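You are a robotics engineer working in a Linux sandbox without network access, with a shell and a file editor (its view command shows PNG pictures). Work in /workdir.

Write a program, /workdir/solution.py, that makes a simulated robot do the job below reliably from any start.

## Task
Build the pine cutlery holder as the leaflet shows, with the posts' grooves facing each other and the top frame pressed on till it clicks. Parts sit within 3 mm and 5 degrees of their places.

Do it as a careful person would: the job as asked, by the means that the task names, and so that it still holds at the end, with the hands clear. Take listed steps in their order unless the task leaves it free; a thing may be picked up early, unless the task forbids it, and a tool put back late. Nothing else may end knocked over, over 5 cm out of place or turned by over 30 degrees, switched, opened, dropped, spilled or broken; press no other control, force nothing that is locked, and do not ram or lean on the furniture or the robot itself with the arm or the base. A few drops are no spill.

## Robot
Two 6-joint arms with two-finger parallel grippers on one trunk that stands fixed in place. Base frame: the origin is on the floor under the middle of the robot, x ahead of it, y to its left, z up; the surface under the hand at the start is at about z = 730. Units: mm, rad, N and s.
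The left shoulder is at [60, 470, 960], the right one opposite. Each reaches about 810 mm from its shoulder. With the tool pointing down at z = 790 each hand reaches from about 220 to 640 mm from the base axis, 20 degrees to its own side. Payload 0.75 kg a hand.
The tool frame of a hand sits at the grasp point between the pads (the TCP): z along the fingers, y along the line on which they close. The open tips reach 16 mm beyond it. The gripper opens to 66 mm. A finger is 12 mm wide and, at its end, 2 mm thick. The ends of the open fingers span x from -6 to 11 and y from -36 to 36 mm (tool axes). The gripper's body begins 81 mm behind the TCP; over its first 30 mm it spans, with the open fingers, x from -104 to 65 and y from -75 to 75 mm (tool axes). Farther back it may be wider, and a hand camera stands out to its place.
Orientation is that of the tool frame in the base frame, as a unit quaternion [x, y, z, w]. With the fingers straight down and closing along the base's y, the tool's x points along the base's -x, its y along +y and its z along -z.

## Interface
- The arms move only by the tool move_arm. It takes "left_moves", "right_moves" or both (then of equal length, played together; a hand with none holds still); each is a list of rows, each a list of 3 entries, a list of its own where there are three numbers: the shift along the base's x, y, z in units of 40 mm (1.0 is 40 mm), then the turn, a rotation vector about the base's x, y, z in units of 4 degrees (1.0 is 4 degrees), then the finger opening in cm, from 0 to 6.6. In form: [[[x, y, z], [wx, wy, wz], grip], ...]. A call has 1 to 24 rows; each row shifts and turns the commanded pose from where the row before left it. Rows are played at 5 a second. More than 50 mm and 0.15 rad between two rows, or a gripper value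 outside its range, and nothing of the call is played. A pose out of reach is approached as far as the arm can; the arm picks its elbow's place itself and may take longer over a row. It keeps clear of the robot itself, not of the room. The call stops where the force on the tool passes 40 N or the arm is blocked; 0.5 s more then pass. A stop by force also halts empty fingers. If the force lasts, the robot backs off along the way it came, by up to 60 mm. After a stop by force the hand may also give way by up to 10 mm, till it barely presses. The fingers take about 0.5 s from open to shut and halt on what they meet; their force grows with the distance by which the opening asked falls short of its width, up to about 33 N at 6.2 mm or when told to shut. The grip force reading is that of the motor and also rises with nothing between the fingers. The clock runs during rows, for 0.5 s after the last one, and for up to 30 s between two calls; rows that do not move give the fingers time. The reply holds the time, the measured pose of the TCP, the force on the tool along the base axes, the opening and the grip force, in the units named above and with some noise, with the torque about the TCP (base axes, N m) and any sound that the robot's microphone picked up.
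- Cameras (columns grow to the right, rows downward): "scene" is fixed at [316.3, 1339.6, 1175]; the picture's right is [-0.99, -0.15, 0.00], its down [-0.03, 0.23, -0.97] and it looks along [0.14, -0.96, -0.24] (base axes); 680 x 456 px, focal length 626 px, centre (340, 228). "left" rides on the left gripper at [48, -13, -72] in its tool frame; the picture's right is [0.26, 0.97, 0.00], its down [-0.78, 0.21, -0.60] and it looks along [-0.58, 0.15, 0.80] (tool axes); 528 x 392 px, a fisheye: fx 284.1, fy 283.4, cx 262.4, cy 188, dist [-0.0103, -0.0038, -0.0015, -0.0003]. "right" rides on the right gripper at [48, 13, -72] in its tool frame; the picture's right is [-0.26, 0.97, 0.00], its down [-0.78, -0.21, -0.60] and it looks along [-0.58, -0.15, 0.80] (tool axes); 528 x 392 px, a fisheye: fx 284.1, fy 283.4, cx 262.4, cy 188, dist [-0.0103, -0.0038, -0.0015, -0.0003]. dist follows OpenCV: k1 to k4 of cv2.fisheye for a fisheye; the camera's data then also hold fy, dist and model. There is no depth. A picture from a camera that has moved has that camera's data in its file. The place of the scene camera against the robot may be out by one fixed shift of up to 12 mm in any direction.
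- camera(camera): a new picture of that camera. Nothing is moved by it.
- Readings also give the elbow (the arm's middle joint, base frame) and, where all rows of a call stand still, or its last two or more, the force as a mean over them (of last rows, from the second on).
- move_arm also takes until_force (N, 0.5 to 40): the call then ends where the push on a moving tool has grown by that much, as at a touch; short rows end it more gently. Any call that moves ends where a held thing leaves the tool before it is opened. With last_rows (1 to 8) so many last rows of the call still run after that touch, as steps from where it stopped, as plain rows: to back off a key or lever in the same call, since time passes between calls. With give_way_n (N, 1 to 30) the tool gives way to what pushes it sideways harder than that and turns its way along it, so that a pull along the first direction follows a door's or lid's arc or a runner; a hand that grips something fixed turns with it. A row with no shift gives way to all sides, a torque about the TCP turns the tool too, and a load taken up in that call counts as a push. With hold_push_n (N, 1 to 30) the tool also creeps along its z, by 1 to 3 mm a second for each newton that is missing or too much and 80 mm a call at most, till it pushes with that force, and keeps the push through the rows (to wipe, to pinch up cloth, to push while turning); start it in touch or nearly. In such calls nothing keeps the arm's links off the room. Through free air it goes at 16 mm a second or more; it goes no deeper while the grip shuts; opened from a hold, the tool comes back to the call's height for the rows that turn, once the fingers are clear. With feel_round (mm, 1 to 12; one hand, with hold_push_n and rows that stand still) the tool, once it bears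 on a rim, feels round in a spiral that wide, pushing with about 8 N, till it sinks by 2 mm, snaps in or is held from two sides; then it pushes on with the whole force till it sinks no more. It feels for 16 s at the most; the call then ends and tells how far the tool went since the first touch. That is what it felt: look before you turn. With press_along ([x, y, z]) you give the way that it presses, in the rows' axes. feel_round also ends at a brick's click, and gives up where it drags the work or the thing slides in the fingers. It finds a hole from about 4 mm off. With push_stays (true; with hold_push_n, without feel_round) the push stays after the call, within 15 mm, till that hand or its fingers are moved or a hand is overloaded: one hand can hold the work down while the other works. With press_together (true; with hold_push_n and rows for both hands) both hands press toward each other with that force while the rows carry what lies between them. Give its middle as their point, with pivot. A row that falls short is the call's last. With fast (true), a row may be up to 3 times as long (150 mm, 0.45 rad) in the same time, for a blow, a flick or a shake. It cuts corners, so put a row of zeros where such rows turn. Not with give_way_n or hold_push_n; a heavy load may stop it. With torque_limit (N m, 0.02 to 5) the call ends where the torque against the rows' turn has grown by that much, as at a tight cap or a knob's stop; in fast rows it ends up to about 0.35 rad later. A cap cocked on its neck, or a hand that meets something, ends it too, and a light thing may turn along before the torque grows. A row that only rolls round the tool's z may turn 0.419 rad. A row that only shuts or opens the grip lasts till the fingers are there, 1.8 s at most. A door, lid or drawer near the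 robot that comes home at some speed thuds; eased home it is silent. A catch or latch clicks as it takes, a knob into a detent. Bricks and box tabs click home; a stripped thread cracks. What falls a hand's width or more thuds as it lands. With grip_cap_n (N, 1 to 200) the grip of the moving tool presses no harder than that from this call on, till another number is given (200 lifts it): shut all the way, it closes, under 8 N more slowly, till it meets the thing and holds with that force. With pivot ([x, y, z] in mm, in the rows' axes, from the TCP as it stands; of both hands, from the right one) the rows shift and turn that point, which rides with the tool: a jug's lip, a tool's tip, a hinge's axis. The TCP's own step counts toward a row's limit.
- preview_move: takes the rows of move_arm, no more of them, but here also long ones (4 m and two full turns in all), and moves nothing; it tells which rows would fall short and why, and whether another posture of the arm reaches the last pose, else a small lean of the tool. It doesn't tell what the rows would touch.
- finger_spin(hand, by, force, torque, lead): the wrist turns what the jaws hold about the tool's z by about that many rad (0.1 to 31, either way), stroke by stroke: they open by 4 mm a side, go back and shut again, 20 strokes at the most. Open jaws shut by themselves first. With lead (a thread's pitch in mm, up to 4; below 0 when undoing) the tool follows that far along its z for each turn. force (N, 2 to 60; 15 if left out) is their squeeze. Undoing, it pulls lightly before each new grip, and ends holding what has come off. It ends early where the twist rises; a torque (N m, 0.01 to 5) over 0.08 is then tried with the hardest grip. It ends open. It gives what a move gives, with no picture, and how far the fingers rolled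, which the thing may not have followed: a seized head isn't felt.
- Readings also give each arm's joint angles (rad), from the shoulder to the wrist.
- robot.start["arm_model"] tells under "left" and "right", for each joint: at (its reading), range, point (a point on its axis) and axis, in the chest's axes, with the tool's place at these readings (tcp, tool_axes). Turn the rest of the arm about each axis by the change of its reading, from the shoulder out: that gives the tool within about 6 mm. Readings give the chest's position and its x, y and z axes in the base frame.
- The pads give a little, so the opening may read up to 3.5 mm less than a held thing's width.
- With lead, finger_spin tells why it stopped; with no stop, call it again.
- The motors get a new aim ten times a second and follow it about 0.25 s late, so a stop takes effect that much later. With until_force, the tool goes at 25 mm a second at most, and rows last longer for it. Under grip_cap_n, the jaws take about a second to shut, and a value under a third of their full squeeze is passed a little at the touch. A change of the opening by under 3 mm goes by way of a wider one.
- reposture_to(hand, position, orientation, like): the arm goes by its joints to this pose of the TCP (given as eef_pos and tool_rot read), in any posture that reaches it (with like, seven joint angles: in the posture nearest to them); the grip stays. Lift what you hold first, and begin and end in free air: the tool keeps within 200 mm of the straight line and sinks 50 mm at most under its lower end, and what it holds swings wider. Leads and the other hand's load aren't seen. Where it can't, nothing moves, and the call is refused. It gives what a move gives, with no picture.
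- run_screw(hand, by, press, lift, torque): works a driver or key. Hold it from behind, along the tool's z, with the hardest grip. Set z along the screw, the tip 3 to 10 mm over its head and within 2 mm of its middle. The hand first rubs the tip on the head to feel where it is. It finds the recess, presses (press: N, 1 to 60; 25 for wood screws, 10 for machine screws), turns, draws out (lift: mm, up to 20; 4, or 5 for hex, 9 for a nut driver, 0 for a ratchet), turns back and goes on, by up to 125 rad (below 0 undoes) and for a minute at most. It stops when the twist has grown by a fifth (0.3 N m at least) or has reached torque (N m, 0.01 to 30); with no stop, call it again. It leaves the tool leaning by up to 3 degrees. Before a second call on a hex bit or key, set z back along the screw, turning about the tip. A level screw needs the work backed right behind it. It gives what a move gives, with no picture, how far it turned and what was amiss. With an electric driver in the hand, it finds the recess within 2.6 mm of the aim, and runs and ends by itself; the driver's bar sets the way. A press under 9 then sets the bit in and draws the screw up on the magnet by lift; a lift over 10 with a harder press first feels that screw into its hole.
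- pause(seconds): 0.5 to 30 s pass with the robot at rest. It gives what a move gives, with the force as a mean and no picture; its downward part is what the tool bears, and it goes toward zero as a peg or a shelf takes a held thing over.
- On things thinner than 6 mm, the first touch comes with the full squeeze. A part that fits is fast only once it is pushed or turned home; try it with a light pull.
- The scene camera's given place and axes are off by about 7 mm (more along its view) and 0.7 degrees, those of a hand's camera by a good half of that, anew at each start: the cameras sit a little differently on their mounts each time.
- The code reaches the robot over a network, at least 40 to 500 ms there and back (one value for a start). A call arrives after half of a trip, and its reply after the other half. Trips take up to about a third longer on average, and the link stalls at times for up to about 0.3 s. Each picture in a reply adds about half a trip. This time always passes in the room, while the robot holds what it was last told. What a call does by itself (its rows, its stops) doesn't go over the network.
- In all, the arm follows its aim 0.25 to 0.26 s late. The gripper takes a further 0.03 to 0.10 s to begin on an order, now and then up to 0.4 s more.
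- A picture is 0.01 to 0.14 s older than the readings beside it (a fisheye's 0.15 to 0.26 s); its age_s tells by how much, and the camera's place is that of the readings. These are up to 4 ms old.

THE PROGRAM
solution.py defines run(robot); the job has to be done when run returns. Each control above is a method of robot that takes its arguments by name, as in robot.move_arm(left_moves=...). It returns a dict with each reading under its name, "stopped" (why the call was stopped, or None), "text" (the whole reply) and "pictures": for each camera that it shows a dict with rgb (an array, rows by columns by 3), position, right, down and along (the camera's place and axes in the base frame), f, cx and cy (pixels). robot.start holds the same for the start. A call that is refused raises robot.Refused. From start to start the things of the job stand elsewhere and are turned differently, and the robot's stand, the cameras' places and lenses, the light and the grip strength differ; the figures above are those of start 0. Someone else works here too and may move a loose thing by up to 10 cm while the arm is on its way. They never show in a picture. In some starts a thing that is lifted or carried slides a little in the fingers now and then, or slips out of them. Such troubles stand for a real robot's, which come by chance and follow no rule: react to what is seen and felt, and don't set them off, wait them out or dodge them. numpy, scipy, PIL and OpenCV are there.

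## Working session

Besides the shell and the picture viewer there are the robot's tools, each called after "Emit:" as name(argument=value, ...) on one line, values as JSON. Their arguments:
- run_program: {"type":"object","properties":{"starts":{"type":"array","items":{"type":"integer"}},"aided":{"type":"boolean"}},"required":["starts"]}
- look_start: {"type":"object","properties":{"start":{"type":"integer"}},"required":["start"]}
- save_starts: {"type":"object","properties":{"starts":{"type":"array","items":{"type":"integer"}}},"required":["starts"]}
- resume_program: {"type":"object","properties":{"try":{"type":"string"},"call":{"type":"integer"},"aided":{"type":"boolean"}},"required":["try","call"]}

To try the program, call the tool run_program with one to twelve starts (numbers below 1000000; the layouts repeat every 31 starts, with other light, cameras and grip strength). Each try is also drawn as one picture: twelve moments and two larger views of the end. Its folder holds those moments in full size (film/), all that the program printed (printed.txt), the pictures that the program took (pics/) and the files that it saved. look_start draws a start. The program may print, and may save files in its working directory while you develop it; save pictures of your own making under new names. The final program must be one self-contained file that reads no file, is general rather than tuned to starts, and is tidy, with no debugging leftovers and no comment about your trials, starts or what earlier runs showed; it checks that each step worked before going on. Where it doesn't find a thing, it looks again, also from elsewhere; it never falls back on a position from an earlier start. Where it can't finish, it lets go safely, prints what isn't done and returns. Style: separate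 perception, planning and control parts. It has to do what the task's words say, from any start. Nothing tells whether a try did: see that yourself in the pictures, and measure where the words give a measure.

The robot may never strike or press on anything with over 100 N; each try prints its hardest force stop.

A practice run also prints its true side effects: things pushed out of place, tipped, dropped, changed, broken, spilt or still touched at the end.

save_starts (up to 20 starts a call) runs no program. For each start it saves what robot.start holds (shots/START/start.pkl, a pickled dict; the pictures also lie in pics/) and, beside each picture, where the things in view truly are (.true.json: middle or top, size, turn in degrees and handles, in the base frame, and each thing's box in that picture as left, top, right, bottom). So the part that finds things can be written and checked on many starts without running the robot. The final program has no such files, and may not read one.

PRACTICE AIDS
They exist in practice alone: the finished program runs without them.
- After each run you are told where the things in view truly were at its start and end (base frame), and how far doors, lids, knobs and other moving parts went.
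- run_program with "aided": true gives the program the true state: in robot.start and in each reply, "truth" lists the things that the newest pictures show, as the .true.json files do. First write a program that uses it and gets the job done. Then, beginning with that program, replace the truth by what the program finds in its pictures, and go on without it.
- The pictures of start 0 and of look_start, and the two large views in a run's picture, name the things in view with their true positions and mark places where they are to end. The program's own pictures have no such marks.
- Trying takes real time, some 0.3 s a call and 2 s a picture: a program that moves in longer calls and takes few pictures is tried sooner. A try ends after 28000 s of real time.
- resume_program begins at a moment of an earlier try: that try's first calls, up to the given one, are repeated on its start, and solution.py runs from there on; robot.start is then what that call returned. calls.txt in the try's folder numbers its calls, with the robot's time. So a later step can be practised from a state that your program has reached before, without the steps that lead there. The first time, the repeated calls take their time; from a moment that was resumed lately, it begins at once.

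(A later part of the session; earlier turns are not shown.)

```bash
cd /workdir/dev; cat src/d_planning.py src/e_control.py
```

```text
# ======================================================================================
# Planning
# ======================================================================================

JOINT_LOW, JOINT_HIGH = np.array([-2.9, -1.7, .57, -2.9, .45, -2.9]), np.array([2.9, 1.19, 2.9, 2.9, 2.1, 2.9])
EASY_REACH = 585.0
TRAVEL_Z = TABLE_Z + POST_FOOT + DOWEL_TOP + 25     # whatever travels stays above this height
FINGER_ROOM = 11.0                                  # between an open finger and the part that it takes


def reaches(side, tools):
    joints = joints_for(side, tools)
    return ((joints > JOINT_LOW) & (joints < JOINT_HIGH)).all(-1)


def strain(wrist):
    """The cost of having the wrist that far from the shoulder."""
    distance = np.linalg.norm(wrist, axis=-1)
    return (np.maximum(0, distance - 560) / 40) ** 2 + np.maximum(0, distance - 588) / 6


def lifted(side, tool, height):
    """The tool raised, and drawn in towards the shoulder where the arm would not reach otherwise."""
    wrist = wrist_of(side, raised(tool, height))
    limit, out = max(EASY_REACH, np.linalg.norm(wrist_of(side, tool))), np.linalg.norm(wrist[:2])
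    excess = max(0, out - np.sqrt(limit ** 2 - wrist[2] ** 2))
    return pose((*(-wrist[:2] * excess / out), height)) @ tool


def view_of(side, target, swing=0.0, distance=330.0):
    """A pose from which the hand's camera sees a point in the part of its picture that the fingers leave free."""
    ahead = carry(camera_mount(side), distance * np.array([0, -.24, .97]))
    heading = bearing(side, target) + swing - SIGN[side] * 15 * DEG
    tools = [hand_pose(target, heading, lean * DEG) @ pose(-ahead) for lean in range(0, 36, 5)]
    tools = [lifted(side, tool, max(0, TRAVEL_Z + 30 - tool[2, 3])) for tool in tools]
    return min(tools, key=lambda tool: strain(wrist_of(side, tool)))


class Grasps:
    """The ways to hold a shape: the tool's poses in its frame, the widths between the pads, and costs.

    Each is given by the point at which the tool's axis meets the shape's top, the headings, how deep
    the fingertips go, and the width. All come with every lean that the part allows. A panel's grasp
    costs more if the hand's camera has neither of its lower corners in view.
    """

    def __init__(self, ways, most_lean, lift_out, corner=0.0):
        options = [(hand_pose(point, heading * DEG, lean * DEG) @ pose((-2, 0, depth - 16)), width,
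                    (lean / 25) ** 2 * (1 if lean > 0 else 1.5) + extra)
                   for point, headings, depth, width, extra in ways for heading in headings
                   for lean in range(-30, most_lean + 1, 5)]
        self.tools, self.widths, self.costs = (np.array(column) for column in zip(*options))
        self.lift_out = lift_out
        if corner:
            rays = np.array([carry(invert(tool), np.outer((-1, 1), corner * X)) for tool in self.tools]) - camera_mount('left')[:3, 3]
            angles = np.sort(np.arctan2(-rays[..., 0], rays[..., 2]), axis=1) / DEG
            self.costs += np.minimum(np.maximum(0, np.abs(angles - 12) - 6) / 6 + (0, .4), 1).min(1)


GRASPS = {POST: Grasps([((0, 0, 86), (0, 90, 180, 270), 16, 18, 0)], 45, 20),
          WIDE_PANEL: Grasps([((x, 0, PANEL_HEIGHT), (0, 180), 26, 6, abs(x) / 200) for x in (-37, -27, 27, 37)], 30, 25, 57.5),
          NARROW_PANEL: Grasps([((x, 0, PANEL_HEIGHT), (0, 180), 26, 6, abs(x) / 200) for x in (-11, 0, 11)], 30, 25, 32.5),
          FRAME: Grasps([((0, 0, 28), (90, 270), 21, 12, 0), ((0, 0, 28), (0, 180), 13, 54, .5)], 30, 12)}


def opening_for(width):
    return min(66.0, width + 2 * FINGER_ROOM)


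@functools.cache
def gripper_faces(opening):
    """The gripper's convex pieces as their faces' planes, and all their corners."""
    pieces = sum(gripper_pieces(opening), [])
    return [np.unique(ConvexHull(piece).equations.round(3), axis=0) for piece in pieces], np.concatenate(pieces)


def gaps_to(tools, opening, cloud):
    """How near the gripper comes to each point of a cloud in any of the poses."""
    local = (cloud - tools[:, None, :3, 3]) @ tools[:, :3, :3]
    near = (np.abs(local - (-25, 0, -105)) < (115, 90, 135)).all(2)
    gaps = np.full(near.shape, np.inf)
    gaps[near] = np.min([(local[near] @ faces[:, :3].T + faces[:, 3]).max(1) for faces in gripper_faces(opening)[0]], axis=0)
    return gaps.min(0)


class Transfer:
    """One way to take a part to a place: by which arm, with which grasp, into which slot."""

    def __init__(self, side, part, place, slot, index, cost):
        self.side, self.part, self.place, self.slot, self.cost = side, part, place, slot, cost
        self.grasp, self.width = GRASPS[part.shape].tools[index], GRASPS[part.shape].widths[index]
        self.blockers = None


class Push:
    """A push with the shut fingertips against a side of the base, and how the base should go under it."""

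    GYRATION, TIP_RADIUS, TIP_HEIGHT, RUN_UP = 70.0, 8.0, 11.0, 12.0

    def __init__(self, normal, depth, offset, length):
        self.normal = normal
        self.point = -depth * normal + offset * np.cross(Z, normal)
        lever = np.cross(self.point, normal)[2] / self.GYRATION
        travel = length / (1 + lever ** 2) / 4
        half = upright(0, 0, 0, travel * lever / self.GYRATION / 2)
        self.motion = np.array([np.linalg.matrix_power(half @ pose(travel * normal) @ half, k) for k in range(5)])

    def track(self, base):
        """Where the fingers' axis passes the height of the base's top, from the run-up to the end."""
        centre = self.point - self.TIP_RADIUS * self.normal + BASE_THICKNESS * Z
        return np.r_[[carry(base, centre - self.RUN_UP * self.normal)], carry(base @ self.motion, centre[None])[:, 0]]

    def tools(self, base, heading, lean):
        tips = 16 - (BASE_THICKNESS - self.TIP_HEIGHT - 5 * np.sin(abs(lean))) / np.cos(lean)
        return np.array([hand_pose(point, heading, lean) @ pose((-3, 0, -tips)) for point in self.track(base)])


PUSHES = [Push(sign * normal, depth, offset, length)
          for normal, depth, offsets in ((X, 80, (-42, -20, 0, 20, 42)), (Y, 55, (-66, -42, -20, 0, 20, 42, 66)))
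          for sign in (-1, 1) for offset in offsets for length in (15, 30, 55, 90)]
BASE_RIM = np.array([(x, y, 0) for x in np.linspace(-80, 80, 9) for y in np.linspace(-55, 55, 7) if abs(x) == 80 or abs(y) == 55])
BOARD_CORNERS = np.array([(145 * i, 135 * j, 0) for i, j in CORNERS])


class Planner:
    """Chooses transfers and pushes for the kit as it stands.

    The strip of table that the boards and the base cover at first is the room to work in: in front of
    it the table may end, and behind it other things stand.
    """

    def __init__(self, kit):
        self.kit, self.scene = kit, kit.scene
        covered = np.concatenate([carry(self.scene.pose(board), BOARD_CORNERS) for board in kit.boards]
                                 + [carry(self.scene.pose(kit.base), BASE_RIM)])
        self.front, self.back = covered[:, 0].min(), covered[:, 0].max()

    # ---- keeping clear

    def obstacles(self, places=()):
        """A cloud of points on all that stands on the table or is to fill the places, and each point's owner."""
        things = [(body, carry(self.scene.pose(body), body.shape.skin)) for body in self.scene.bodies() if body.parent not in SIDES]
        things += [(place, carry(self.scene.pose(self.kit.base) @ place.slots[0], place.shape.skin)) for place in places]
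        return np.concatenate([cloud for _, cloud in things]), np.repeat([owner for owner, _ in things], [len(cloud) for _, cloud in things])

    def in_room(self, tools, opening):
        x, _, z = carry(tools, gripper_faces(opening)[1]).reshape(-1, 3).T
        height = z - TABLE_Z
        return height.min() > 2 and (x - self.back < np.where(height < 90, 45, 75 + .5 * height)).all()

    def blockers(self, side, tools, opening, obstacles, margin=5.0):
        """What is in the gripper's way in these poses and as it rises from the first and the last; None is the room."""
        tools = np.array(list(tools) + [lifted(side, tools[end], height) for end in {0, len(tools) - 1} for height in (20, 45, 75)])
        cloud, owners = obstacles
        return set(owners[gaps_to(tools, opening, cloud) < margin]) | (set() if self.in_room(tools, opening) else {None})

    # ---- transfers

    def pick_costs(self, side, part):
        grasps = GRASPS[part.shape]
        tools = self.scene.pose(part) @ grasps.tools
        clear = raised(tools, grasps.lift_out)
        return np.where(reaches(side, tools) & reaches(side, clear), grasps.costs + strain(wrist_of(side, clear)), np.inf)

    def transfers(self, part, place):
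        """All that the arms can reach, cheapest first."""
        options = []
        for side, slot in itertools.product(SIDES, place.slots):
            tools = self.scene.pose(self.kit.base) @ slot @ GRASPS[part.shape].tools
            high = raised(tools, place.hover)
            twist = np.abs(joints_for(side, high)[:, 5]) + np.abs(joints_for(side, self.scene.pose(part) @ GRASPS[part.shape].tools)[:, 5])
            costs = self.pick_costs(side, part) + strain(wrist_of(side, high)) + .02 * twist ** 2
            options += [Transfer(side, part, place, slot, index, costs[index])
                        for index in np.flatnonzero(reaches(side, tools) & reaches(side, high) & np.isfinite(costs))]
        return sorted(options, key=lambda transfer: transfer.cost)

    def is_free(self, transfer, obstacles, absent):
        if transfer.blockers is None:
            side, opening = transfer.side, opening_for(transfer.width)
            ends = self.scene.pose(transfer.part), self.scene.pose(self.kit.base) @ transfer.slot
            transfer.blockers = set().union(*(self.blockers(side, [end @ transfer.grasp], opening, obstacles) for end in ends))
        return transfer.blockers <= absent

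    def plan_step(self, places):
        """The cheapest sequence of transfers that fills these places, or None."""
        parts, obstacles = self.kit.spare(places[0].shape), self.obstacles(places)
        options = {pair: self.transfers(*pair) for pair in itertools.product(parts, places)}

        @functools.cache
        def finish(taken, empty):
            outcomes = [(np.inf if empty else 0, [])]
            for part, place in [(part, place) for part, place in options if part not in taken and place in empty]:
                absent = taken | empty | {part}
                transfer = next((option for option in options[part, place] if self.is_free(option, obstacles, absent)), None)
                if transfer:
                    cost, rest = finish(taken | {part}, empty - {place})
                    far = np.linalg.norm(carry(self.scene.pose(self.kit.base), transfer.slot[:3, 3]) - SHOULDER[transfer.side])
                    outcomes.append((cost + transfer.cost - 1e-4 * far * len(empty), [transfer] + rest))
            return min(outcomes, key=lambda outcome: outcome[0])

        return finish(frozenset(), frozenset(places))[1] or None

    # ---- pushing the base within reach

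    def awkwardness(self, bases):
        """For each pose of the base, about what the transfers that are left would cost."""
        total = np.zeros(len(bases))
        for places in self.kit.steps_left():
            parts = self.kit.spare(places[0].shape)
            if len(parts) < len(places):
                continue
            costs = np.full((len(parts), len(places), len(bases)), 99.0)
            for side in SIDES:
                picks = np.array([self.pick_costs(side, part) for part in parts])
                useful = picks.min(0) < 6
                for k, slot in [(k, slot) for k, place in enumerate(places) for slot in place.slots if useful.any()]:
                    tools = raised(slot, places[k].hover) @ GRASPS[places[k].shape].tools[useful]
                    wrists = carry(bases, tools[:, :3, 3] - HAND * tools[:, :3, 2]) - SHOULDER[side]
                    backward = ((tools[:, :3, 0] @ bases[:, :2, :3].transpose(0, 2, 1)) * wrists[..., :2]).sum(2) > 350
                    costs[:, k] = np.minimum(costs[:, k], (picks[:, None, useful] + strain(wrists) + 9 * backward).min(2))
            total += np.min([sum(costs[part, k] for k, part in enumerate(order))
                             for order in itertools.permutations(range(len(parts)), len(places))], axis=0)
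        return total

    def crowding(self, bases):
        """The cost of the base coming near a board or the front of the table."""
        rims = carry(bases, BASE_RIM)
        gaps = [(np.abs(carry(invert(self.scene.pose(board)), rims)[..., :2]) - BOARD_CORNERS[2, :2]).max(2).min(1) - 7
                for board in self.kit.boards] + [rims[..., 0].min(1) - self.front]
        return .01 * (np.minimum(gaps, 0) ** 2).sum(0)

    def push_by(self, push, obstacles):
        """The arm and the tool's poses for a push, or None if no arm can make it."""
        base, options = self.scene.pose(self.kit.base), []
        for side, swing, lean in itertools.product(SIDES, range(-150, 151, 30), range(-30, 41, 10)):
            tools = push.tools(base, bearing(side, base[:3, 3]) + swing * DEG, lean * DEG)
            if reaches(side, tools).all():
                options.append(((lean / 25) ** 2 + (swing / 120) ** 2 + strain(wrist_of(side, tools)).max(), side, tools))
        others = tuple(column[obstacles[1] != self.kit.base] for column in obstacles)
        return next(((side, tools) for _, side, tools in sorted(options, key=lambda option: option[0])
                     if not self.blockers(side, tools, 0.0, others, margin=10)), None)

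    def plan_push(self, depth=4, beam=50, effort=.3):
        """The first push of the best short series, with its arm and poses; None if the base is best left alone."""
        motions = np.array([push.motion[1:] for push in PUSHES])
        points = np.array([push.point for push in PUSHES])
        bases, spent, firsts = self.scene.pose(self.kit.base)[None], np.zeros(1), None
        stay, merits = (self.awkwardness(bases) + self.crowding(bases))[0], np.full(len(PUSHES), np.inf)
        for _ in range(depth):
            paths = (bases[:, None, None] @ motions).reshape(-1, 4, 4, 4)
            far = np.min([np.linalg.norm((carry(bases, points) - SHOULDER[side])[..., :2], axis=2) for side in SIDES], axis=0)
            spent = (spent[:, None] + effort + (np.maximum(0, far - 640) / 30) ** 2).ravel() \
                + self.crowding(paths.reshape(-1, 4, 4)).reshape(-1, 4).max(1)
            bases, firsts = paths[:, -1], np.arange(len(PUSHES)) if firsts is None else np.repeat(firsts, len(PUSHES))
            order = np.argsort(spent)
            cells = np.round(np.c_[bases[:, :2, 3] / 8, bases[:, :2, 0] * 10][order])
            keep = order[np.unique(cells, axis=0, return_index=True)[1]]
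            keep = keep[spent[keep] < stay]
            if not len(keep):
                break
            totals = spent[keep] + self.awkwardness(bases[keep])
            np.minimum.at(merits, firsts[keep], totals)
            keep = keep[np.argsort(totals)[:beam]]
            bases, spent, firsts = bases[keep], spent[keep], firsts[keep]
        obstacles = self.obstacles()
        for index in np.argsort(merits)[:(merits < stay - effort).sum()]:
            way = self.push_by(PUSHES[index], obstacles)
            if way:
                return PUSHES[index], *way
        return None


class Aim:
    """Where to try a fit next, given that the pictures may be a little off and which tries were blocked."""

    def __init__(self, place):
        self.place, random = place, np.random.default_rng(1)
        scale = np.where(np.arange(600) < 450, 1, 2.6)[:, None]
        self.guesses = random.normal(size=(600, 3)) * (*(.5 * place.play), .25 / max(np.abs(place.mates).max(), 30)) * scale
        self.weights, self.blocked, self.point = np.ones(len(self.guesses)), 0, np.zeros(3)

    def worst(self, misses):
        """How far the worst mate is off as a share of its play, for misses in x, y and yaw."""
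        mates = self.place.mates[:, 1::-1] * (-1, 1)
        return np.abs((misses[..., None, :2] + misses[..., None, 2:] * mates) / self.place.play).max((-1, -2))

    def chance(self, misses, blur):
        return 1 / (1 + np.exp(np.clip((self.worst(misses) - 1) / blur, -30, 30)))

    def blocked_at(self, miss):
        self.blocked += 1
        self.weights *= 1 - .7 * self.chance(miss - self.guesses, .2)
        tries = np.r_[np.zeros((1, 3)), self.guesses[::3]]
        self.point = tries[(self.chance(tries[:, None] - self.guesses, .4) @ self.weights).argmax()]


# ======================================================================================
# Control
# ======================================================================================

STIFFNESS = np.array([60, 240, 220, 45, 70, 12]) * 1e3      # N mm for each rad that a joint is pushed aside
FRICTION = np.array([4, 11, 7, 2, 1.5, 3.5]) * 1e-3         # rad by which a joint trails its aim
LEVERS = np.array([500, 500, 400, 280, 280, 230])           # about how many mm the hand moves for each rad
SLACK = 13.0                                                # mm of command that friction swallows between down and up
DAB_LIFT = 8.0
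NO_FORCE = np.zeros(3)


class Trouble(Exception):
    """A step went wrong in a way that may be put right by trying anew."""


def sag(side, joints):
    """How far the arm's weight turns each joint from its aim."""
    tool, axes, _ = arm_chain(side, joints)
    hand = axes @ np.cross(tool[:3, 2], -Z)
    fore, upper = np.sin(joints[1] + joints[2]), np.sin(joints[1] + .197)
    return 1e-3 * np.array([0, 17 * upper + 10 * fore, 8 * fore + 4 * hand[2], 6 * hand[3], 8 * hand[4], 0])


def command_for(side, joints, way=0.0, force=NO_FORCE):
    """The command that holds the soft joints at these readings, as they move that way and the fingertips push."""
    tool, axes, points = arm_chain(side, joints)
    give = np.cross(axes, carry(tool, 16 * Z) - points) @ force / STIFFNESS
    return tool_at(side, joints + FRICTION * way - sag(side, joints) + give)


class Hands:
    """Moves the arms by poses as they truly are, and takes their pictures.

    The robot takes steps of its command and never tells the command itself, so that is kept here and
    set right by where the arms come to rest.
    """

    def __init__(self, robot, scene):
        self.robot, self.scene, self.reply = robot, scene, robot.start
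        self.command = {side: command_for(side, scene.joints[side]) for side in SIDES}
        self.grip, self.white = dict.fromkeys(SIDES, 66.0), dict.fromkeys(SIDES)
        self.clicks = 0

    def call(self, name, **arguments):
        self.reply = getattr(self.robot, name)(**arguments)
        self.scene.joints = {side: read_joints(self.reply, side) for side in SIDES}
        self.clicks += self.reply['text'].count('click')

    def picture(self, side):
        picture = Picture(self.robot.camera(camera=side)['pictures'][side], self.reply, side, self.white[side])
        self.white[side] = picture.white
        self.scene.take_in(picture)
        return picture

    def width(self, side):
        return self.reply[side + '_grip_width']

    def readings_for(self, side, tool):
        return joints_for(side, tool) - self.scene.offsets[side]

    # ---- rows

    def rows_to(self, side, target):
        """The rows of move_arm that take the command to a pose."""
        command = self.command[side]
        shift, spin = target[:3, 3] - command[:3, 3], turn_vector(target[:3, :3] @ command[:3, :3].T)
        count = int(1 + max(np.linalg.norm(shift) / 48, np.linalg.norm(spin) / .145))
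        shift, spin = np.round(shift / count / 40, 3), np.round(spin / count / (4 * DEG), 3)
        self.command[side] = pose(command[:3, 3] + 40 * count * shift, turn(4 * DEG * count * spin) @ command[:3, :3])
        return [[shift.tolist(), spin.tolist(), self.grip[side] / 10]] * count

    def play(self, side, *legs):
        """Plays lists of commands, in as few calls as will not break a list in two."""
        batches = [[]]
        for leg in legs:
            rows = [row for target in leg for row in self.rows_to(side, target)]
            if batches[-1] and len(batches[-1]) + len(rows) > 24:
                batches.append([])
            batches[-1] += rows
        for rows in [batch[start:start + 24] for batch in batches for start in range(0, len(batch), 24)]:
            self.call('move_arm', **{side + '_moves': rows})
            if self.reply['stopped'] or 'out of reach' in self.reply['text']:
                self.command[side] = tool_at(side, self.scene.joints[side])
                raise Trouble(f"the {side} arm's move ended early: {self.reply['stopped'] or 'out of reach'}")

    def set_grip(self, side, opening):
        self.grip[side] = opening
        self.play(side, [self.command[side]])

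    # ---- moves through the air

    def reposture(self, side, tool):
        """A move by the robot's own planner, after which the command is known for certain."""
        joints = self.readings_for(side, tool)
        command = command_for(side, joints)
        self.call('reposture_to', hand=side, position=command[:3, 3].tolist(), like=np.insert(joints, 2, 0).tolist(),
                  orientation=Rotation.from_matrix(command[:3, :3]).as_quat().tolist())
        self.command[side] = command

    def paced(self, side, tools, speed):
        """Readings along a way through the poses that starts and ends softly, by about so many mm a row."""
        joints = np.array([self.readings_for(side, tool) for tool in tools])
        marks = np.r_[0, np.cumsum(np.abs(np.diff(joints, axis=0) * LEVERS).max(1) + 1e-6)]
        stations = (1 - np.cos(np.linspace(0, np.pi, int(2.9 + marks[-1] / speed))[1:])) / 2 * marks[-1]
        return np.array([np.interp(stations, marks, column) for column in joints.T]).T

    def follow(self, side, *legs, force=NO_FORCE, learn=.7):
        """Takes the joints along lists of readings, leading each in the way that it has to go."""
        commands, last, way = [], self.scene.joints[side], np.zeros(6)
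        for leg in legs:
            commands.append([])
            for joints in leg:
                moving = np.abs(joints - last) * LEVERS > .6
                way, last = np.where(moving, np.sign(joints - last), way), np.where(moving, joints, last)
                commands[-1].append(command_for(side, joints, way, force))
        commands[-1] += 2 * commands[-1][-1:] + [command_for(side, joints, .3 * way, force)]
        self.play(side, *commands)
        missed = learn * np.abs(way) * (self.scene.joints[side] - joints)
        self.command[side] = self.command[side] @ invert(tool_at(side, joints)) @ tool_at(side, joints + missed)

    def glide(self, side, tool, speed=15.0, **options):
        start = self.scene.pose(side)
        self.follow(side, self.paced(side, [blend(start, tool, share) for share in np.linspace(0, 1, 6)], speed), **options)

    def travel(self, side, tool, hang=25.0):
        """Up, across and down, with what hangs so far below the TCP passing over all that stands on the table."""
        up, down = ([lifted(side, end, height) for height in np.linspace(0, max(0, TRAVEL_Z + hang - end[2, 3]), 6)]
                    for end in (self.scene.pose(side), tool))
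        legs = [leg for leg in (up, [up[-1], down[-1]], down[::-1]) if leg[0] is up[-1] or leg[0][2, 3] != leg[-1][2, 3]]
        self.follow(side, *[self.paced(side, leg, 28) for leg in legs])

    # ---- moves in touch

    def approach(self, side, target):
        """The commands by which a dab comes to its target: aside, above, there."""
        top = raised(target, DAB_LIFT + SLACK)
        run_up = about_z(bearing(side, target[:3, 3])) @ (-14, -10, 0)
        return pose(top[:3, 3] + run_up, about_z(1.2 * DEG) @ top[:3, :3]), top, target

    def dab_command(self, side, tool):
        """The command with which a dab should end at this pose."""
        joints, lead = self.readings_for(side, tool), np.zeros(6)
        for step in np.diff(joints_for(side, np.array(2 * self.approach(side, tool_at(side, joints)))), axis=0):
            lead = np.clip(lead + step, -FRICTION, FRICTION)
        return command_for(side, joints, lead / FRICTION)

    def dab(self, side, target):
        """Goes up, swings out and in again, and comes straight down to a command.

        Friction then acts alike each time, so that the miss of one dab corrects the next.
        """
        aside, top, _ = self.approach(side, target)
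        up = raised(self.command[side], top[2, 3] - self.command[side][2, 3])
        self.play(side, [up, up, aside, aside, top, top, top] + [blend(top, target, share) for share in (.4, .75, 1)])

    def shift_height(self, side, change, speed=4.0, aside=0.0):
        """Moves the command straight up or down, or a little aslant."""
        shares = np.linspace(0, 1, int(2 + abs(change) / speed))[1:]
        self.play(side, [pose(share * (change * Z + aside)) @ self.command[side] for share in shares])
```

```bash
cd /workdir/dev; cat src/f_job.py hooks.py hook.py build.py ed.py lib.py
```

```text
# ======================================================================================
# The job
# ======================================================================================

PARKED = {side: hand_pose((250, 470 * SIGN[side], 1080)) for side in SIDES}
OUTLOOKS = [(300, 330), (220, 200), (380, 200), (220, 440), (380, 440)]
ALL_ROUND, HALF_ROUND = np.arange(0, 360, 10) * DEG, np.arange(0, 180, 10) * DEG


class Job:
    def __init__(self, robot):
        self.scene = Scene({side: read_joints(robot.start, side) for side in SIDES})
        self.hands, self.kit = Hands(robot, self.scene), Kit(self.scene)
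        self.planner, self.out = None, set(SIDES)

    # ---- looking

    def look(self, side, *heads):
        """Takes a picture and fits these things to it, with all that stands on them."""
        picture = self.hands.picture(side)
        self.scene.fit([picture], [body for head in heads for body in self.scene.family(head)])
        return picture

    def shows(self, picture, body):
        runs, edges, tint = self.scene.support([picture], body)
        return runs > 12 and edges > .45 and edges + tint > 1.15

    def use(self, side):
        """Gets the other arm out of this one's way."""
        if OTHER[side] in self.out:
            self.hands.travel(OTHER[side], PARKED[OTHER[side]])
        self.out = {side}

    def nearer_side(self, point):
        return min(SIDES, key=lambda side: np.linalg.norm(point - SHOULDER[side]))

    def view(self, side, point, swing=0.0, distance=330.0):
        self.use(side)
        self.hands.travel(side, view_of(side, point, swing, distance))
        self.hands.set_grip(side, 66)
        return self.look(side, *self.kit.boards)

    def search(self, body, centre, radius, yaws, side=None, tilt=.1):
        """Finds a loose thing near a point, looking from several sides if need be."""
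        first = side or self.nearer_side(centre)
        self.scene.forget(body)
        for side, swing, distance in ((first, 0, 330), (first, 35, 380), (first, -35, 380), (OTHER[first], 0, 380)):
            if self.scene.locate([self.view(side, centre, swing * DEG, distance)], body, centre, radius, yaws, tilt=tilt):
                return
        raise Trouble(f'the {body.name} was not found')

    def survey(self):
        for side in SIDES:
            self.hands.reposture(side, hand_pose((OUTLOOKS[0][0], OUTLOOKS[0][1] * SIGN[side], 1080)))
        for side, board in zip(SIDES, self.kit.boards):
            for k, (x, y) in enumerate(OUTLOOKS):
                if k:
                    self.use(side)
                    self.hands.travel(side, hand_pose((x, y * SIGN[side], 1080)))
                picture = self.hands.picture(side)
                self.scene.fit_mount(picture)
                middle = np.array([x + 120, (y - 50) * SIGN[side], TABLE_Z])
                if self.scene.locate([picture], board, middle, 180, ALL_ROUND, grid=20, blur=6):
                    break
            else:
                raise Trouble(f'the {board.name} was not found')
        self.search(self.kit.base, np.mean([self.scene.pose(board)[:3, 3] for board in self.kit.boards], axis=0) + 20 * X, 130, HALF_ROUND)
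        self.search(self.kit.frame, carry(self.scene.pose(self.kit.boards[1]), np.array([80, 20, BOARD_THICKNESS])), 120, HALF_ROUND, tilt=2.5)
        self.planner = Planner(self.kit)

    # ---- bringing the base within reach

    def bring_base(self):
        base, hands = self.kit.base, self.hands
        for _ in range(12):
            plan = self.planner.plan_push()
            if not plan:
                return
            push, side, tools = plan
            self.use(side)
            hands.set_grip(side, 0)
            hands.travel(side, raised(tools[0], 30))
            hands.glide(side, tools[0], 8)
            way = tools[-1][:3, 3] - tools[0][:3, 3]
            hands.follow(side, hands.paced(side, tools, 6), force=way / np.linalg.norm(way), learn=0)
            hands.glide(side, pose(-8 * way / np.linalg.norm(way) + 4 * Z) @ self.scene.pose(side), learn=0)
            expected = self.scene.pose(base) @ push.motion[-1]
            self.search(base, expected[:3, 3], 48, yaw_of(expected) + np.arange(-40, 41, 10) * DEG, side)

    # ---- taking a part to its place

    def pick(self, transfer):
        side, part, hands, scene = transfer.side, transfer.part, self.hands, self.scene
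        grasp = lambda: scene.pose(part) @ transfer.grasp
        self.use(side)
        hands.grip[side] = opening_for(transfer.width)
        hands.travel(side, lifted(side, grasp(), 60))
        if not self.shows(self.look(side, part.root()), part):
            raise Trouble(f'the {transfer.place.name} is not where it was')
        for attempt in range(4):
            hands.glide(side, grasp(), 9)
            self.look(side, part.root())
            if np.abs(offset(grasp(), scene.pose(side)) / (2.5, 1.2, 3, DEG, 2 * DEG, DEG)).max() < 1:
                break
        hands.set_grip(side, 0)
        if not -3.8 < hands.width(side) - transfer.width < 1.5:
            raise Trouble(f'the fingers shut to {hands.width(side)} mm on the {transfer.place.name}')
        scene.hand_over(part, side, spread(1, .7, 1, 1.5))
        hands.glide(side, raised(scene.pose(side), GRASPS[part.shape].lift_out), 5, learn=0)
        self.look(side, part)

    def miss(self, transfer):
        """The part's shift and turn from its seat."""
        return offset(self.kit.seat(transfer.place, transfer.slot), self.scene.pose(transfer.part))

    def tool_for(self, transfer, height, aim=(0, 0, 0)):
        """The tool's pose that has the held part so high above its seat, off by x, y and yaw."""
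        return self.kit.seat(transfer.place, transfer.slot) @ upright(aim[0], aim[1], height, aim[2]) @ invert(transfer.part.local)

    def watch(self, transfer, give=1.0):
        """Looks at the held part and the holder, which may have given way since the last look."""
        scene, base, part = self.scene, self.kit.base, transfer.part
        self.kit.rattle()
        picture = self.hands.picture(transfer.side)
        before, outcomes = scene.save(), []
        for amount in (give, 8, 30):
            scene.restore(before)
            scene.let_slip(part, amount)
            scene.loosen(base, min(amount, 8) * spread(.4, 0, 0, .3))
            scene.fit([picture], scene.family(base) + [part])
            merits = scene.merit([picture], [part]), scene.merit([picture], scene.family(base))
            outcomes.append((sum(merits) - .04 * len(outcomes), merits, scene.save()))
            if min(merits) > .68:
                break
        _, merits, outcome = max(outcomes, key=lambda outcome: outcome[0])
        scene.restore(outcome)
        for body, merit in zip((part, base), merits):
            if merit < .45:
                raise Trouble(f'the {body.name} is not where it should be')
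        return picture

    def carry_over(self, transfer):
        side, place = transfer.side, transfer.place
        hang = self.scene.pose(side)[2, 3] - self.scene.pose(transfer.part)[2, 3]
        self.hands.travel(side, lifted(side, self.tool_for(transfer, place.hover), 18), hang)
        self.watch(transfer, give=4)
        self.hands.glide(side, self.tool_for(transfer, place.hover), 6)
        self.watch(transfer)

    def corrected(self, transfer, command, tool, aim):
        """A dab's command, changed by what the part missed its aim by when the tool came to that pose.

        Small misses are partly chance and count less. Tilts too small for the arm are left out.
        """
        height = offset(self.kit.seat(transfer.place, transfer.slot), tool @ transfer.part.local)[2]
        goal = self.tool_for(transfer, height, aim)
        foot, wanted = (carry(frame, transfer.part.local[:3, 3]) for frame in (tool, goal))
        spin = turn_vector(goal[:3, :3] @ tool[:3, :3].T)
        spin *= np.clip(np.abs(spin) / DEG, .5, 1) * (np.abs(spin) > (.7 * DEG, .7 * DEG, 0))
        shift = np.clip(np.linalg.norm(wanted - foot) / 2, .5, 1) * (wanted - foot) - np.cross(spin, foot - tool[:3, 3])
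        return pose(command[:3, 3] + shift, turn(spin) @ command[:3, :3])

    def height(self, transfer):
        """How high the highest of the part's mates is above its seat."""
        return carry(nudge(self.miss(transfer)), transfer.place.mates)[:, 2].max()

    def lower(self, transfer, aim, tolerance):
        """Lowers the part by small steps for as long as it keeps to its aim and nothing holds it up.

        Returns whether it went in, and the tool's pose when it last hung free.
        """
        mouth, lag = transfer.place.mouth, 0.0
        free, tried = self.scene.pose(transfer.side), self.miss(transfer)[[0, 1, 5]]
        while (above := self.height(transfer) - mouth) > -3.5:
            if lag > 1.9:
                aim.blocked_at(tried)
                return False, free
            if above > .7 and lag < 1:
                free, tried = self.scene.pose(transfer.side), self.miss(transfer)[[0, 1, 5]]
                if aim.worst(tried - aim.point) > tolerance + .12 * max(above - 3, 0):
                    return False, free
            step = np.clip(above - 2.5, 2, 9)
            self.hands.shift_height(transfer.side, -step)
            self.watch(transfer)
            lag = max(0, lag + min(step, 2) - (above + mouth - self.height(transfer)) - .2)
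        return True, free

    def enter(self, transfer):
        """Lines the part up over the mouth of its fit and lowers it gently, anew till it goes in."""
        side, place, hands, aim = transfer.side, transfer.place, self.hands, Aim(transfer.place)
        command, misses = hands.dab_command(side, self.tool_for(transfer, place.hover)), 0
        for _ in range(60):
            hands.dab(side, command)
            if not misses:
                self.watch(transfer)
            height, blocked = self.miss(transfer)[2], aim.blocked
            entered, free = self.lower(transfer, aim, .7 + .04 * misses)
            if entered:
                return
            misses = misses + 1 if aim.blocked == blocked else 0
            command = self.corrected(transfer, raised(command, .6 * (place.hover - height)), free, aim.point)
        raise Trouble(f'the {place.name} did not go in')

    def push_home(self, transfer):
        """Pushes the part down its fit, keeping it on its line, till it bears on something."""
        side, lag, stride = transfer.side, 0.0, 8
        while lag < 4:
            height, (x, y, *_) = self.height(transfer), self.miss(transfer)
            step = min(stride, max(height, 0) + 5)
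            aside = self.kit.seat(transfer.place, transfer.slot)[:3, :3] @ np.clip((-.7 * x, -.7 * y, 0), -1.5, 1.5)
            self.hands.shift_height(side, -step, aside=aside * (height > 8))
            self.watch(transfer, give=2)
            lag, stride = max(0, lag + .9 * step - (height - self.height(transfer))), min(stride + 6, 20)
        if self.height(transfer) > 3.5:
            raise Trouble(f'the {transfer.place.name} stuck on its way down')
        self.hands.shift_height(side, lag + SLACK / 2, 8)

    def release(self, transfer):
        side, part = transfer.side, transfer.part
        self.hands.set_grip(side, opening_for(transfer.width))
        self.kit.settle(transfer.place, transfer.slot, part)
        self.hands.glide(side, lifted(side, self.scene.pose(side), 55), 10, learn=0)
        self.look(side, self.kit.base)

    def fit_part(self, transfer):
        self.pick(transfer)
        self.carry_over(transfer)
        self.enter(transfer)
        self.push_home(transfer)
        self.release(transfer)

    def build(self):
        self.survey()
        self.bring_base()
        while self.kit.steps_left():
            self.fit_part(self.planner.plan_step(self.kit.steps_left()[0])[0])


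def run(robot):
    Job(robot).build()
# dev instrumentation: logging, overlays, checkpoints
import os, traceback
def extra(o): return [l[:150] for l in o['text'].split('\n') if l.strip() and not l.startswith(('left_','right_','time','chest','left joints','right joints')) and 'stops so far' not in l]
class Dev: ims=[]; sheets=0; robot=None; job=None; quiet=open('detail.txt','w')
def log(*a): print(f"[{Dev.robot.n} t{Dev.job.hands.reply['time']:.0f}]",*a,file=Dev.quiet,flush=True)
def say(*a): log(*a); print(f"[{Dev.robot.n} t{Dev.job.hands.reply['time']:.0f}]",*a)
def f6(v): return ' '.join(f'{x:.2f}' for x in np.r_[v[:3],v[3:]/DEG])
def flush_ims(force=False):
    if len(Dev.ims)>=12 or (force and Dev.ims): sheet(Dev.ims,4,f'ov{Dev.sheets:02d}.jpg'); Dev.sheets+=1; Dev.ims=[]
def hook(cls,name,after=None,before=None):
    f=getattr(cls,name)
    def g(self,*a,**k):
        if before: before(self,*a,**k)
        r=f(self,*a,**k)
        if after: after(self,r,*a,**k)
        return r
    setattr(cls,name,g)
def sup(S,p,b): r,e,t=S.support([p],b); return f'{b.name}:{r}/{e:.2f}/{t:.2f}'
def a_look(j,p,side,*heads):
    who=sys._getframe(2).f_code.co_name; Dev.pic=p
    Dev.ims.append(draw(j.scene,p,1,text=f'{Dev.robot.n} {who}')); flush_ims()
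    if who!='watch': log('look',who,f'ov{Dev.sheets}',*[sup(j.scene,p,h) for h in heads if h.known])
hook(Job,'look',a_look)
def a_locate(S,r,ps,body,*a,**k):
    log('locate',body.name,r,*([f6(offset(pose(),S.pose(body))),sup(S,ps[0],body)] if r else [])); Dev.ims.append(draw(S,ps[0],1,text=f'{Dev.robot.n} locate {body.name} {r}')); flush_ims()
hook(Scene,'locate',a_locate)
def a_watch(j,r,t,**k):
    o=j.hands.reply; Dev.pic=r; Dev.ims.append(draw(j.scene,r,1,text=f'{Dev.robot.n} watch')); flush_ims()
    log(' ',sys._getframe(2).f_code.co_name,Dev.dz,f'h {j.height(t):.1f}','seen',f6(j.miss(t)),'| read',Dev.read,'| held',f6(offset(pose(8*Z),t.part.local@t.grasp@pose(8*Z))),'| F',np.round(o[t.side+'_contact_force']),f'{j.scene.merit([r],[t.part]):.2f} {j.scene.merit([r],j.scene.family(j.kit.base)):.2f}')
hook(Job,'watch',a_watch,lambda j,t,**k:setattr(Dev,'read',' '.join(f'{x:.1f}' for x in j.miss(t)[:3])))
def a_push(P,r,**k):
    b=P.scene.pose(P.kit.base)
    say('base',b[:2,3].round(),round(yaw_of(b)/DEG),f'cost {P.awkwardness(b[None])[0]:.1f}',*(['push',r[1],lean_of(r[2][0]),'at',r[0].point[:2],'->',(b@r[0].motion[-1])[:2,3].round(),round(yaw_of(b@r[0].motion[-1])/DEG)] if r else []))
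hook(Planner,'plan_push',a_push)
def b_fit(j,t): checkpoint(j); Dev.t=t; Dev.dz=''; Dev.dabs=Dev.tries=0; log('==',t.place.name,t.side,t.part.name,'lean',lean_of(t.grasp),'at',t.grasp[:3,3].round(),'slot',t.slot[:2,3],f'cost {t.cost:.1f}')
def a_fit(j,r,t): say(t.place.name,t.side[0],lean_of(t.grasp),'dabs',Dev.dabs,'blocked',Dev.tries,'final',f6(offset(t.slot,t.part.local)),sup(j.scene,Dev.pic,t.part))
hook(Job,'fit_part',a_fit,b_fit)
hook(Hands,'dab',lambda *a:(setattr(Dev,'dabs',Dev.dabs+1),setattr(Dev,'dz',''),log('  dab',f6(Dev.job.miss(Dev.t)))))
hook(Aim,'blocked_at',lambda *a:(setattr(Dev,'tries',Dev.tries+1),log('   blocked',a[2])))
hook(Hands,'shift_height',lambda h,r,side,c,*a,**k:setattr(Dev,'dz',f'dz {c:.1f}'))
hook(Hands,'set_grip',lambda h,r,side,o: o==0 and log('shut',h.width(side),h.reply[side+'_grasp_force']))
PLACES=sum(LEAFLET,[])
def checkpoint(j):
    S=j.scene; nm=lambda p:p.name if isinstance(p,Body) else p
    pickle.dump(dict(nodes=[(nm(n.parent),n.local,n.known) for n in S.nodes],S={k:v for k,v in vars(S).items() if k in('joints','joints_seen','offsets','covariance')},
        H={k:v for k,v in vars(j.hands).items() if k not in('robot','scene','reply')},filled={PLACES.index(p):b.name for p,b in j.kit.filled.items()},
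        P={k:v for k,v in vars(j.planner).items() if k not in('kit','scene')},J={k:v for k,v in vars(j).items() if k not in('scene','hands','kit','planner')},time=j.hands.reply['time'],n=Dev.robot.n),open(f'cp{Dev.robot.n}.pkl','wb'))
def load_checkpoint(j,fn):
    d=pickle.load(open(fn,'rb')); S=j.scene; B={n.name:n for n in S.nodes}
    for n,(p,l,k) in zip(S.nodes,d['nodes']): n.parent,n.local,n.known=B.get(p,p),l,k
    vars(S).update(d['S']); vars(j.hands).update(d['H']); vars(j).update(d['J']); j.kit.filled={PLACES[i]:B[n] for i,n in d['filled'].items()}
    for p,b in j.kit.filled.items(): j.kit.settle(p,min(p.slots,key=lambda own:np.abs(own-b.local)[:3,:3].sum()),b)
    j.planner=Planner(j.kit); vars(j.planner).update(d['P']); return d
class Spy2(Spy):
    def __getattr__(self,name):
        f=getattr(self.r,name)
        def g(**a):
            o=f(**a); self.n+=1; self.log.append((name,a,{k:v for k,v in o.items() if k!='pictures'}))
            if name!='camera' and (extra(o) or o['stopped']): say('   !',o['stopped'] or '',extra(o))
            return o
        return g
def run(robot):
    Dev.robot=robot=Spy2(robot); robot.log=[]; Dev.job=j=Job(robot); t=time.time()
    try:
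        if robot.start['time']>1:
            d=load_checkpoint(j,open('/workdir/dev/resume.txt').read().strip()); robot.n=d['n']; say('resumed',d['time'])
            Job.survey=Job.bring_base=lambda j:None
        globals().get('experiment',Job.build)(j)
    except Exception: say(traceback.format_exc()[-900:])
    finally: flush_ims(True); robot.dump(); say(f'end, real {time.time()-t:.0f}s cpu {time.process_time():.0f}s')
exec(open('/workdir/dev/tools.py').read())
exec(open('/workdir/dev/hooks.py').read())
import sys,glob
def source(extra=()):
    return ''.join(open(f).read() for f in sorted(glob.glob('/workdir/dev/src/*.py'))+list(extra))
if __name__=='__main__':
    open('/workdir/solution.py','w').write(source(sys.argv[1:]).rstrip()+'\n')
def sub(fn,a,b):
    fn='/workdir/dev/'+fn; s=open(fn).read(); assert s.count(a)==1,(fn,a,s.count(a)); open(fn,'w').write(s.replace(a,b))
def between(fn,a,b,new):
    fn='/workdir/dev/'+fn; s=open(fn).read(); assert s.count(a)==1,(fn,a,s.count(a)); i=s.index(a); j=s.index(b,i) if b else len(s); open(fn,'w').write(s[:i]+new+s[j:])
A,B,C,D,E,F,H='src/a_geometry.py','src/b_kit.py','src/c_perception.py','src/d_planning.py','src/e_control.py','src/f_job.py','hooks.py'
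"""dev: all of src in this namespace, plus drawing and truth helpers"""
import glob as _g, pickle, json, sys, time
for _f in sorted(_g.glob('/workdir/dev/src/*.py')): exec(compile(open(_f).read(),_f,'exec'))
exec(open('/workdir/dev/tools.py').read())
```

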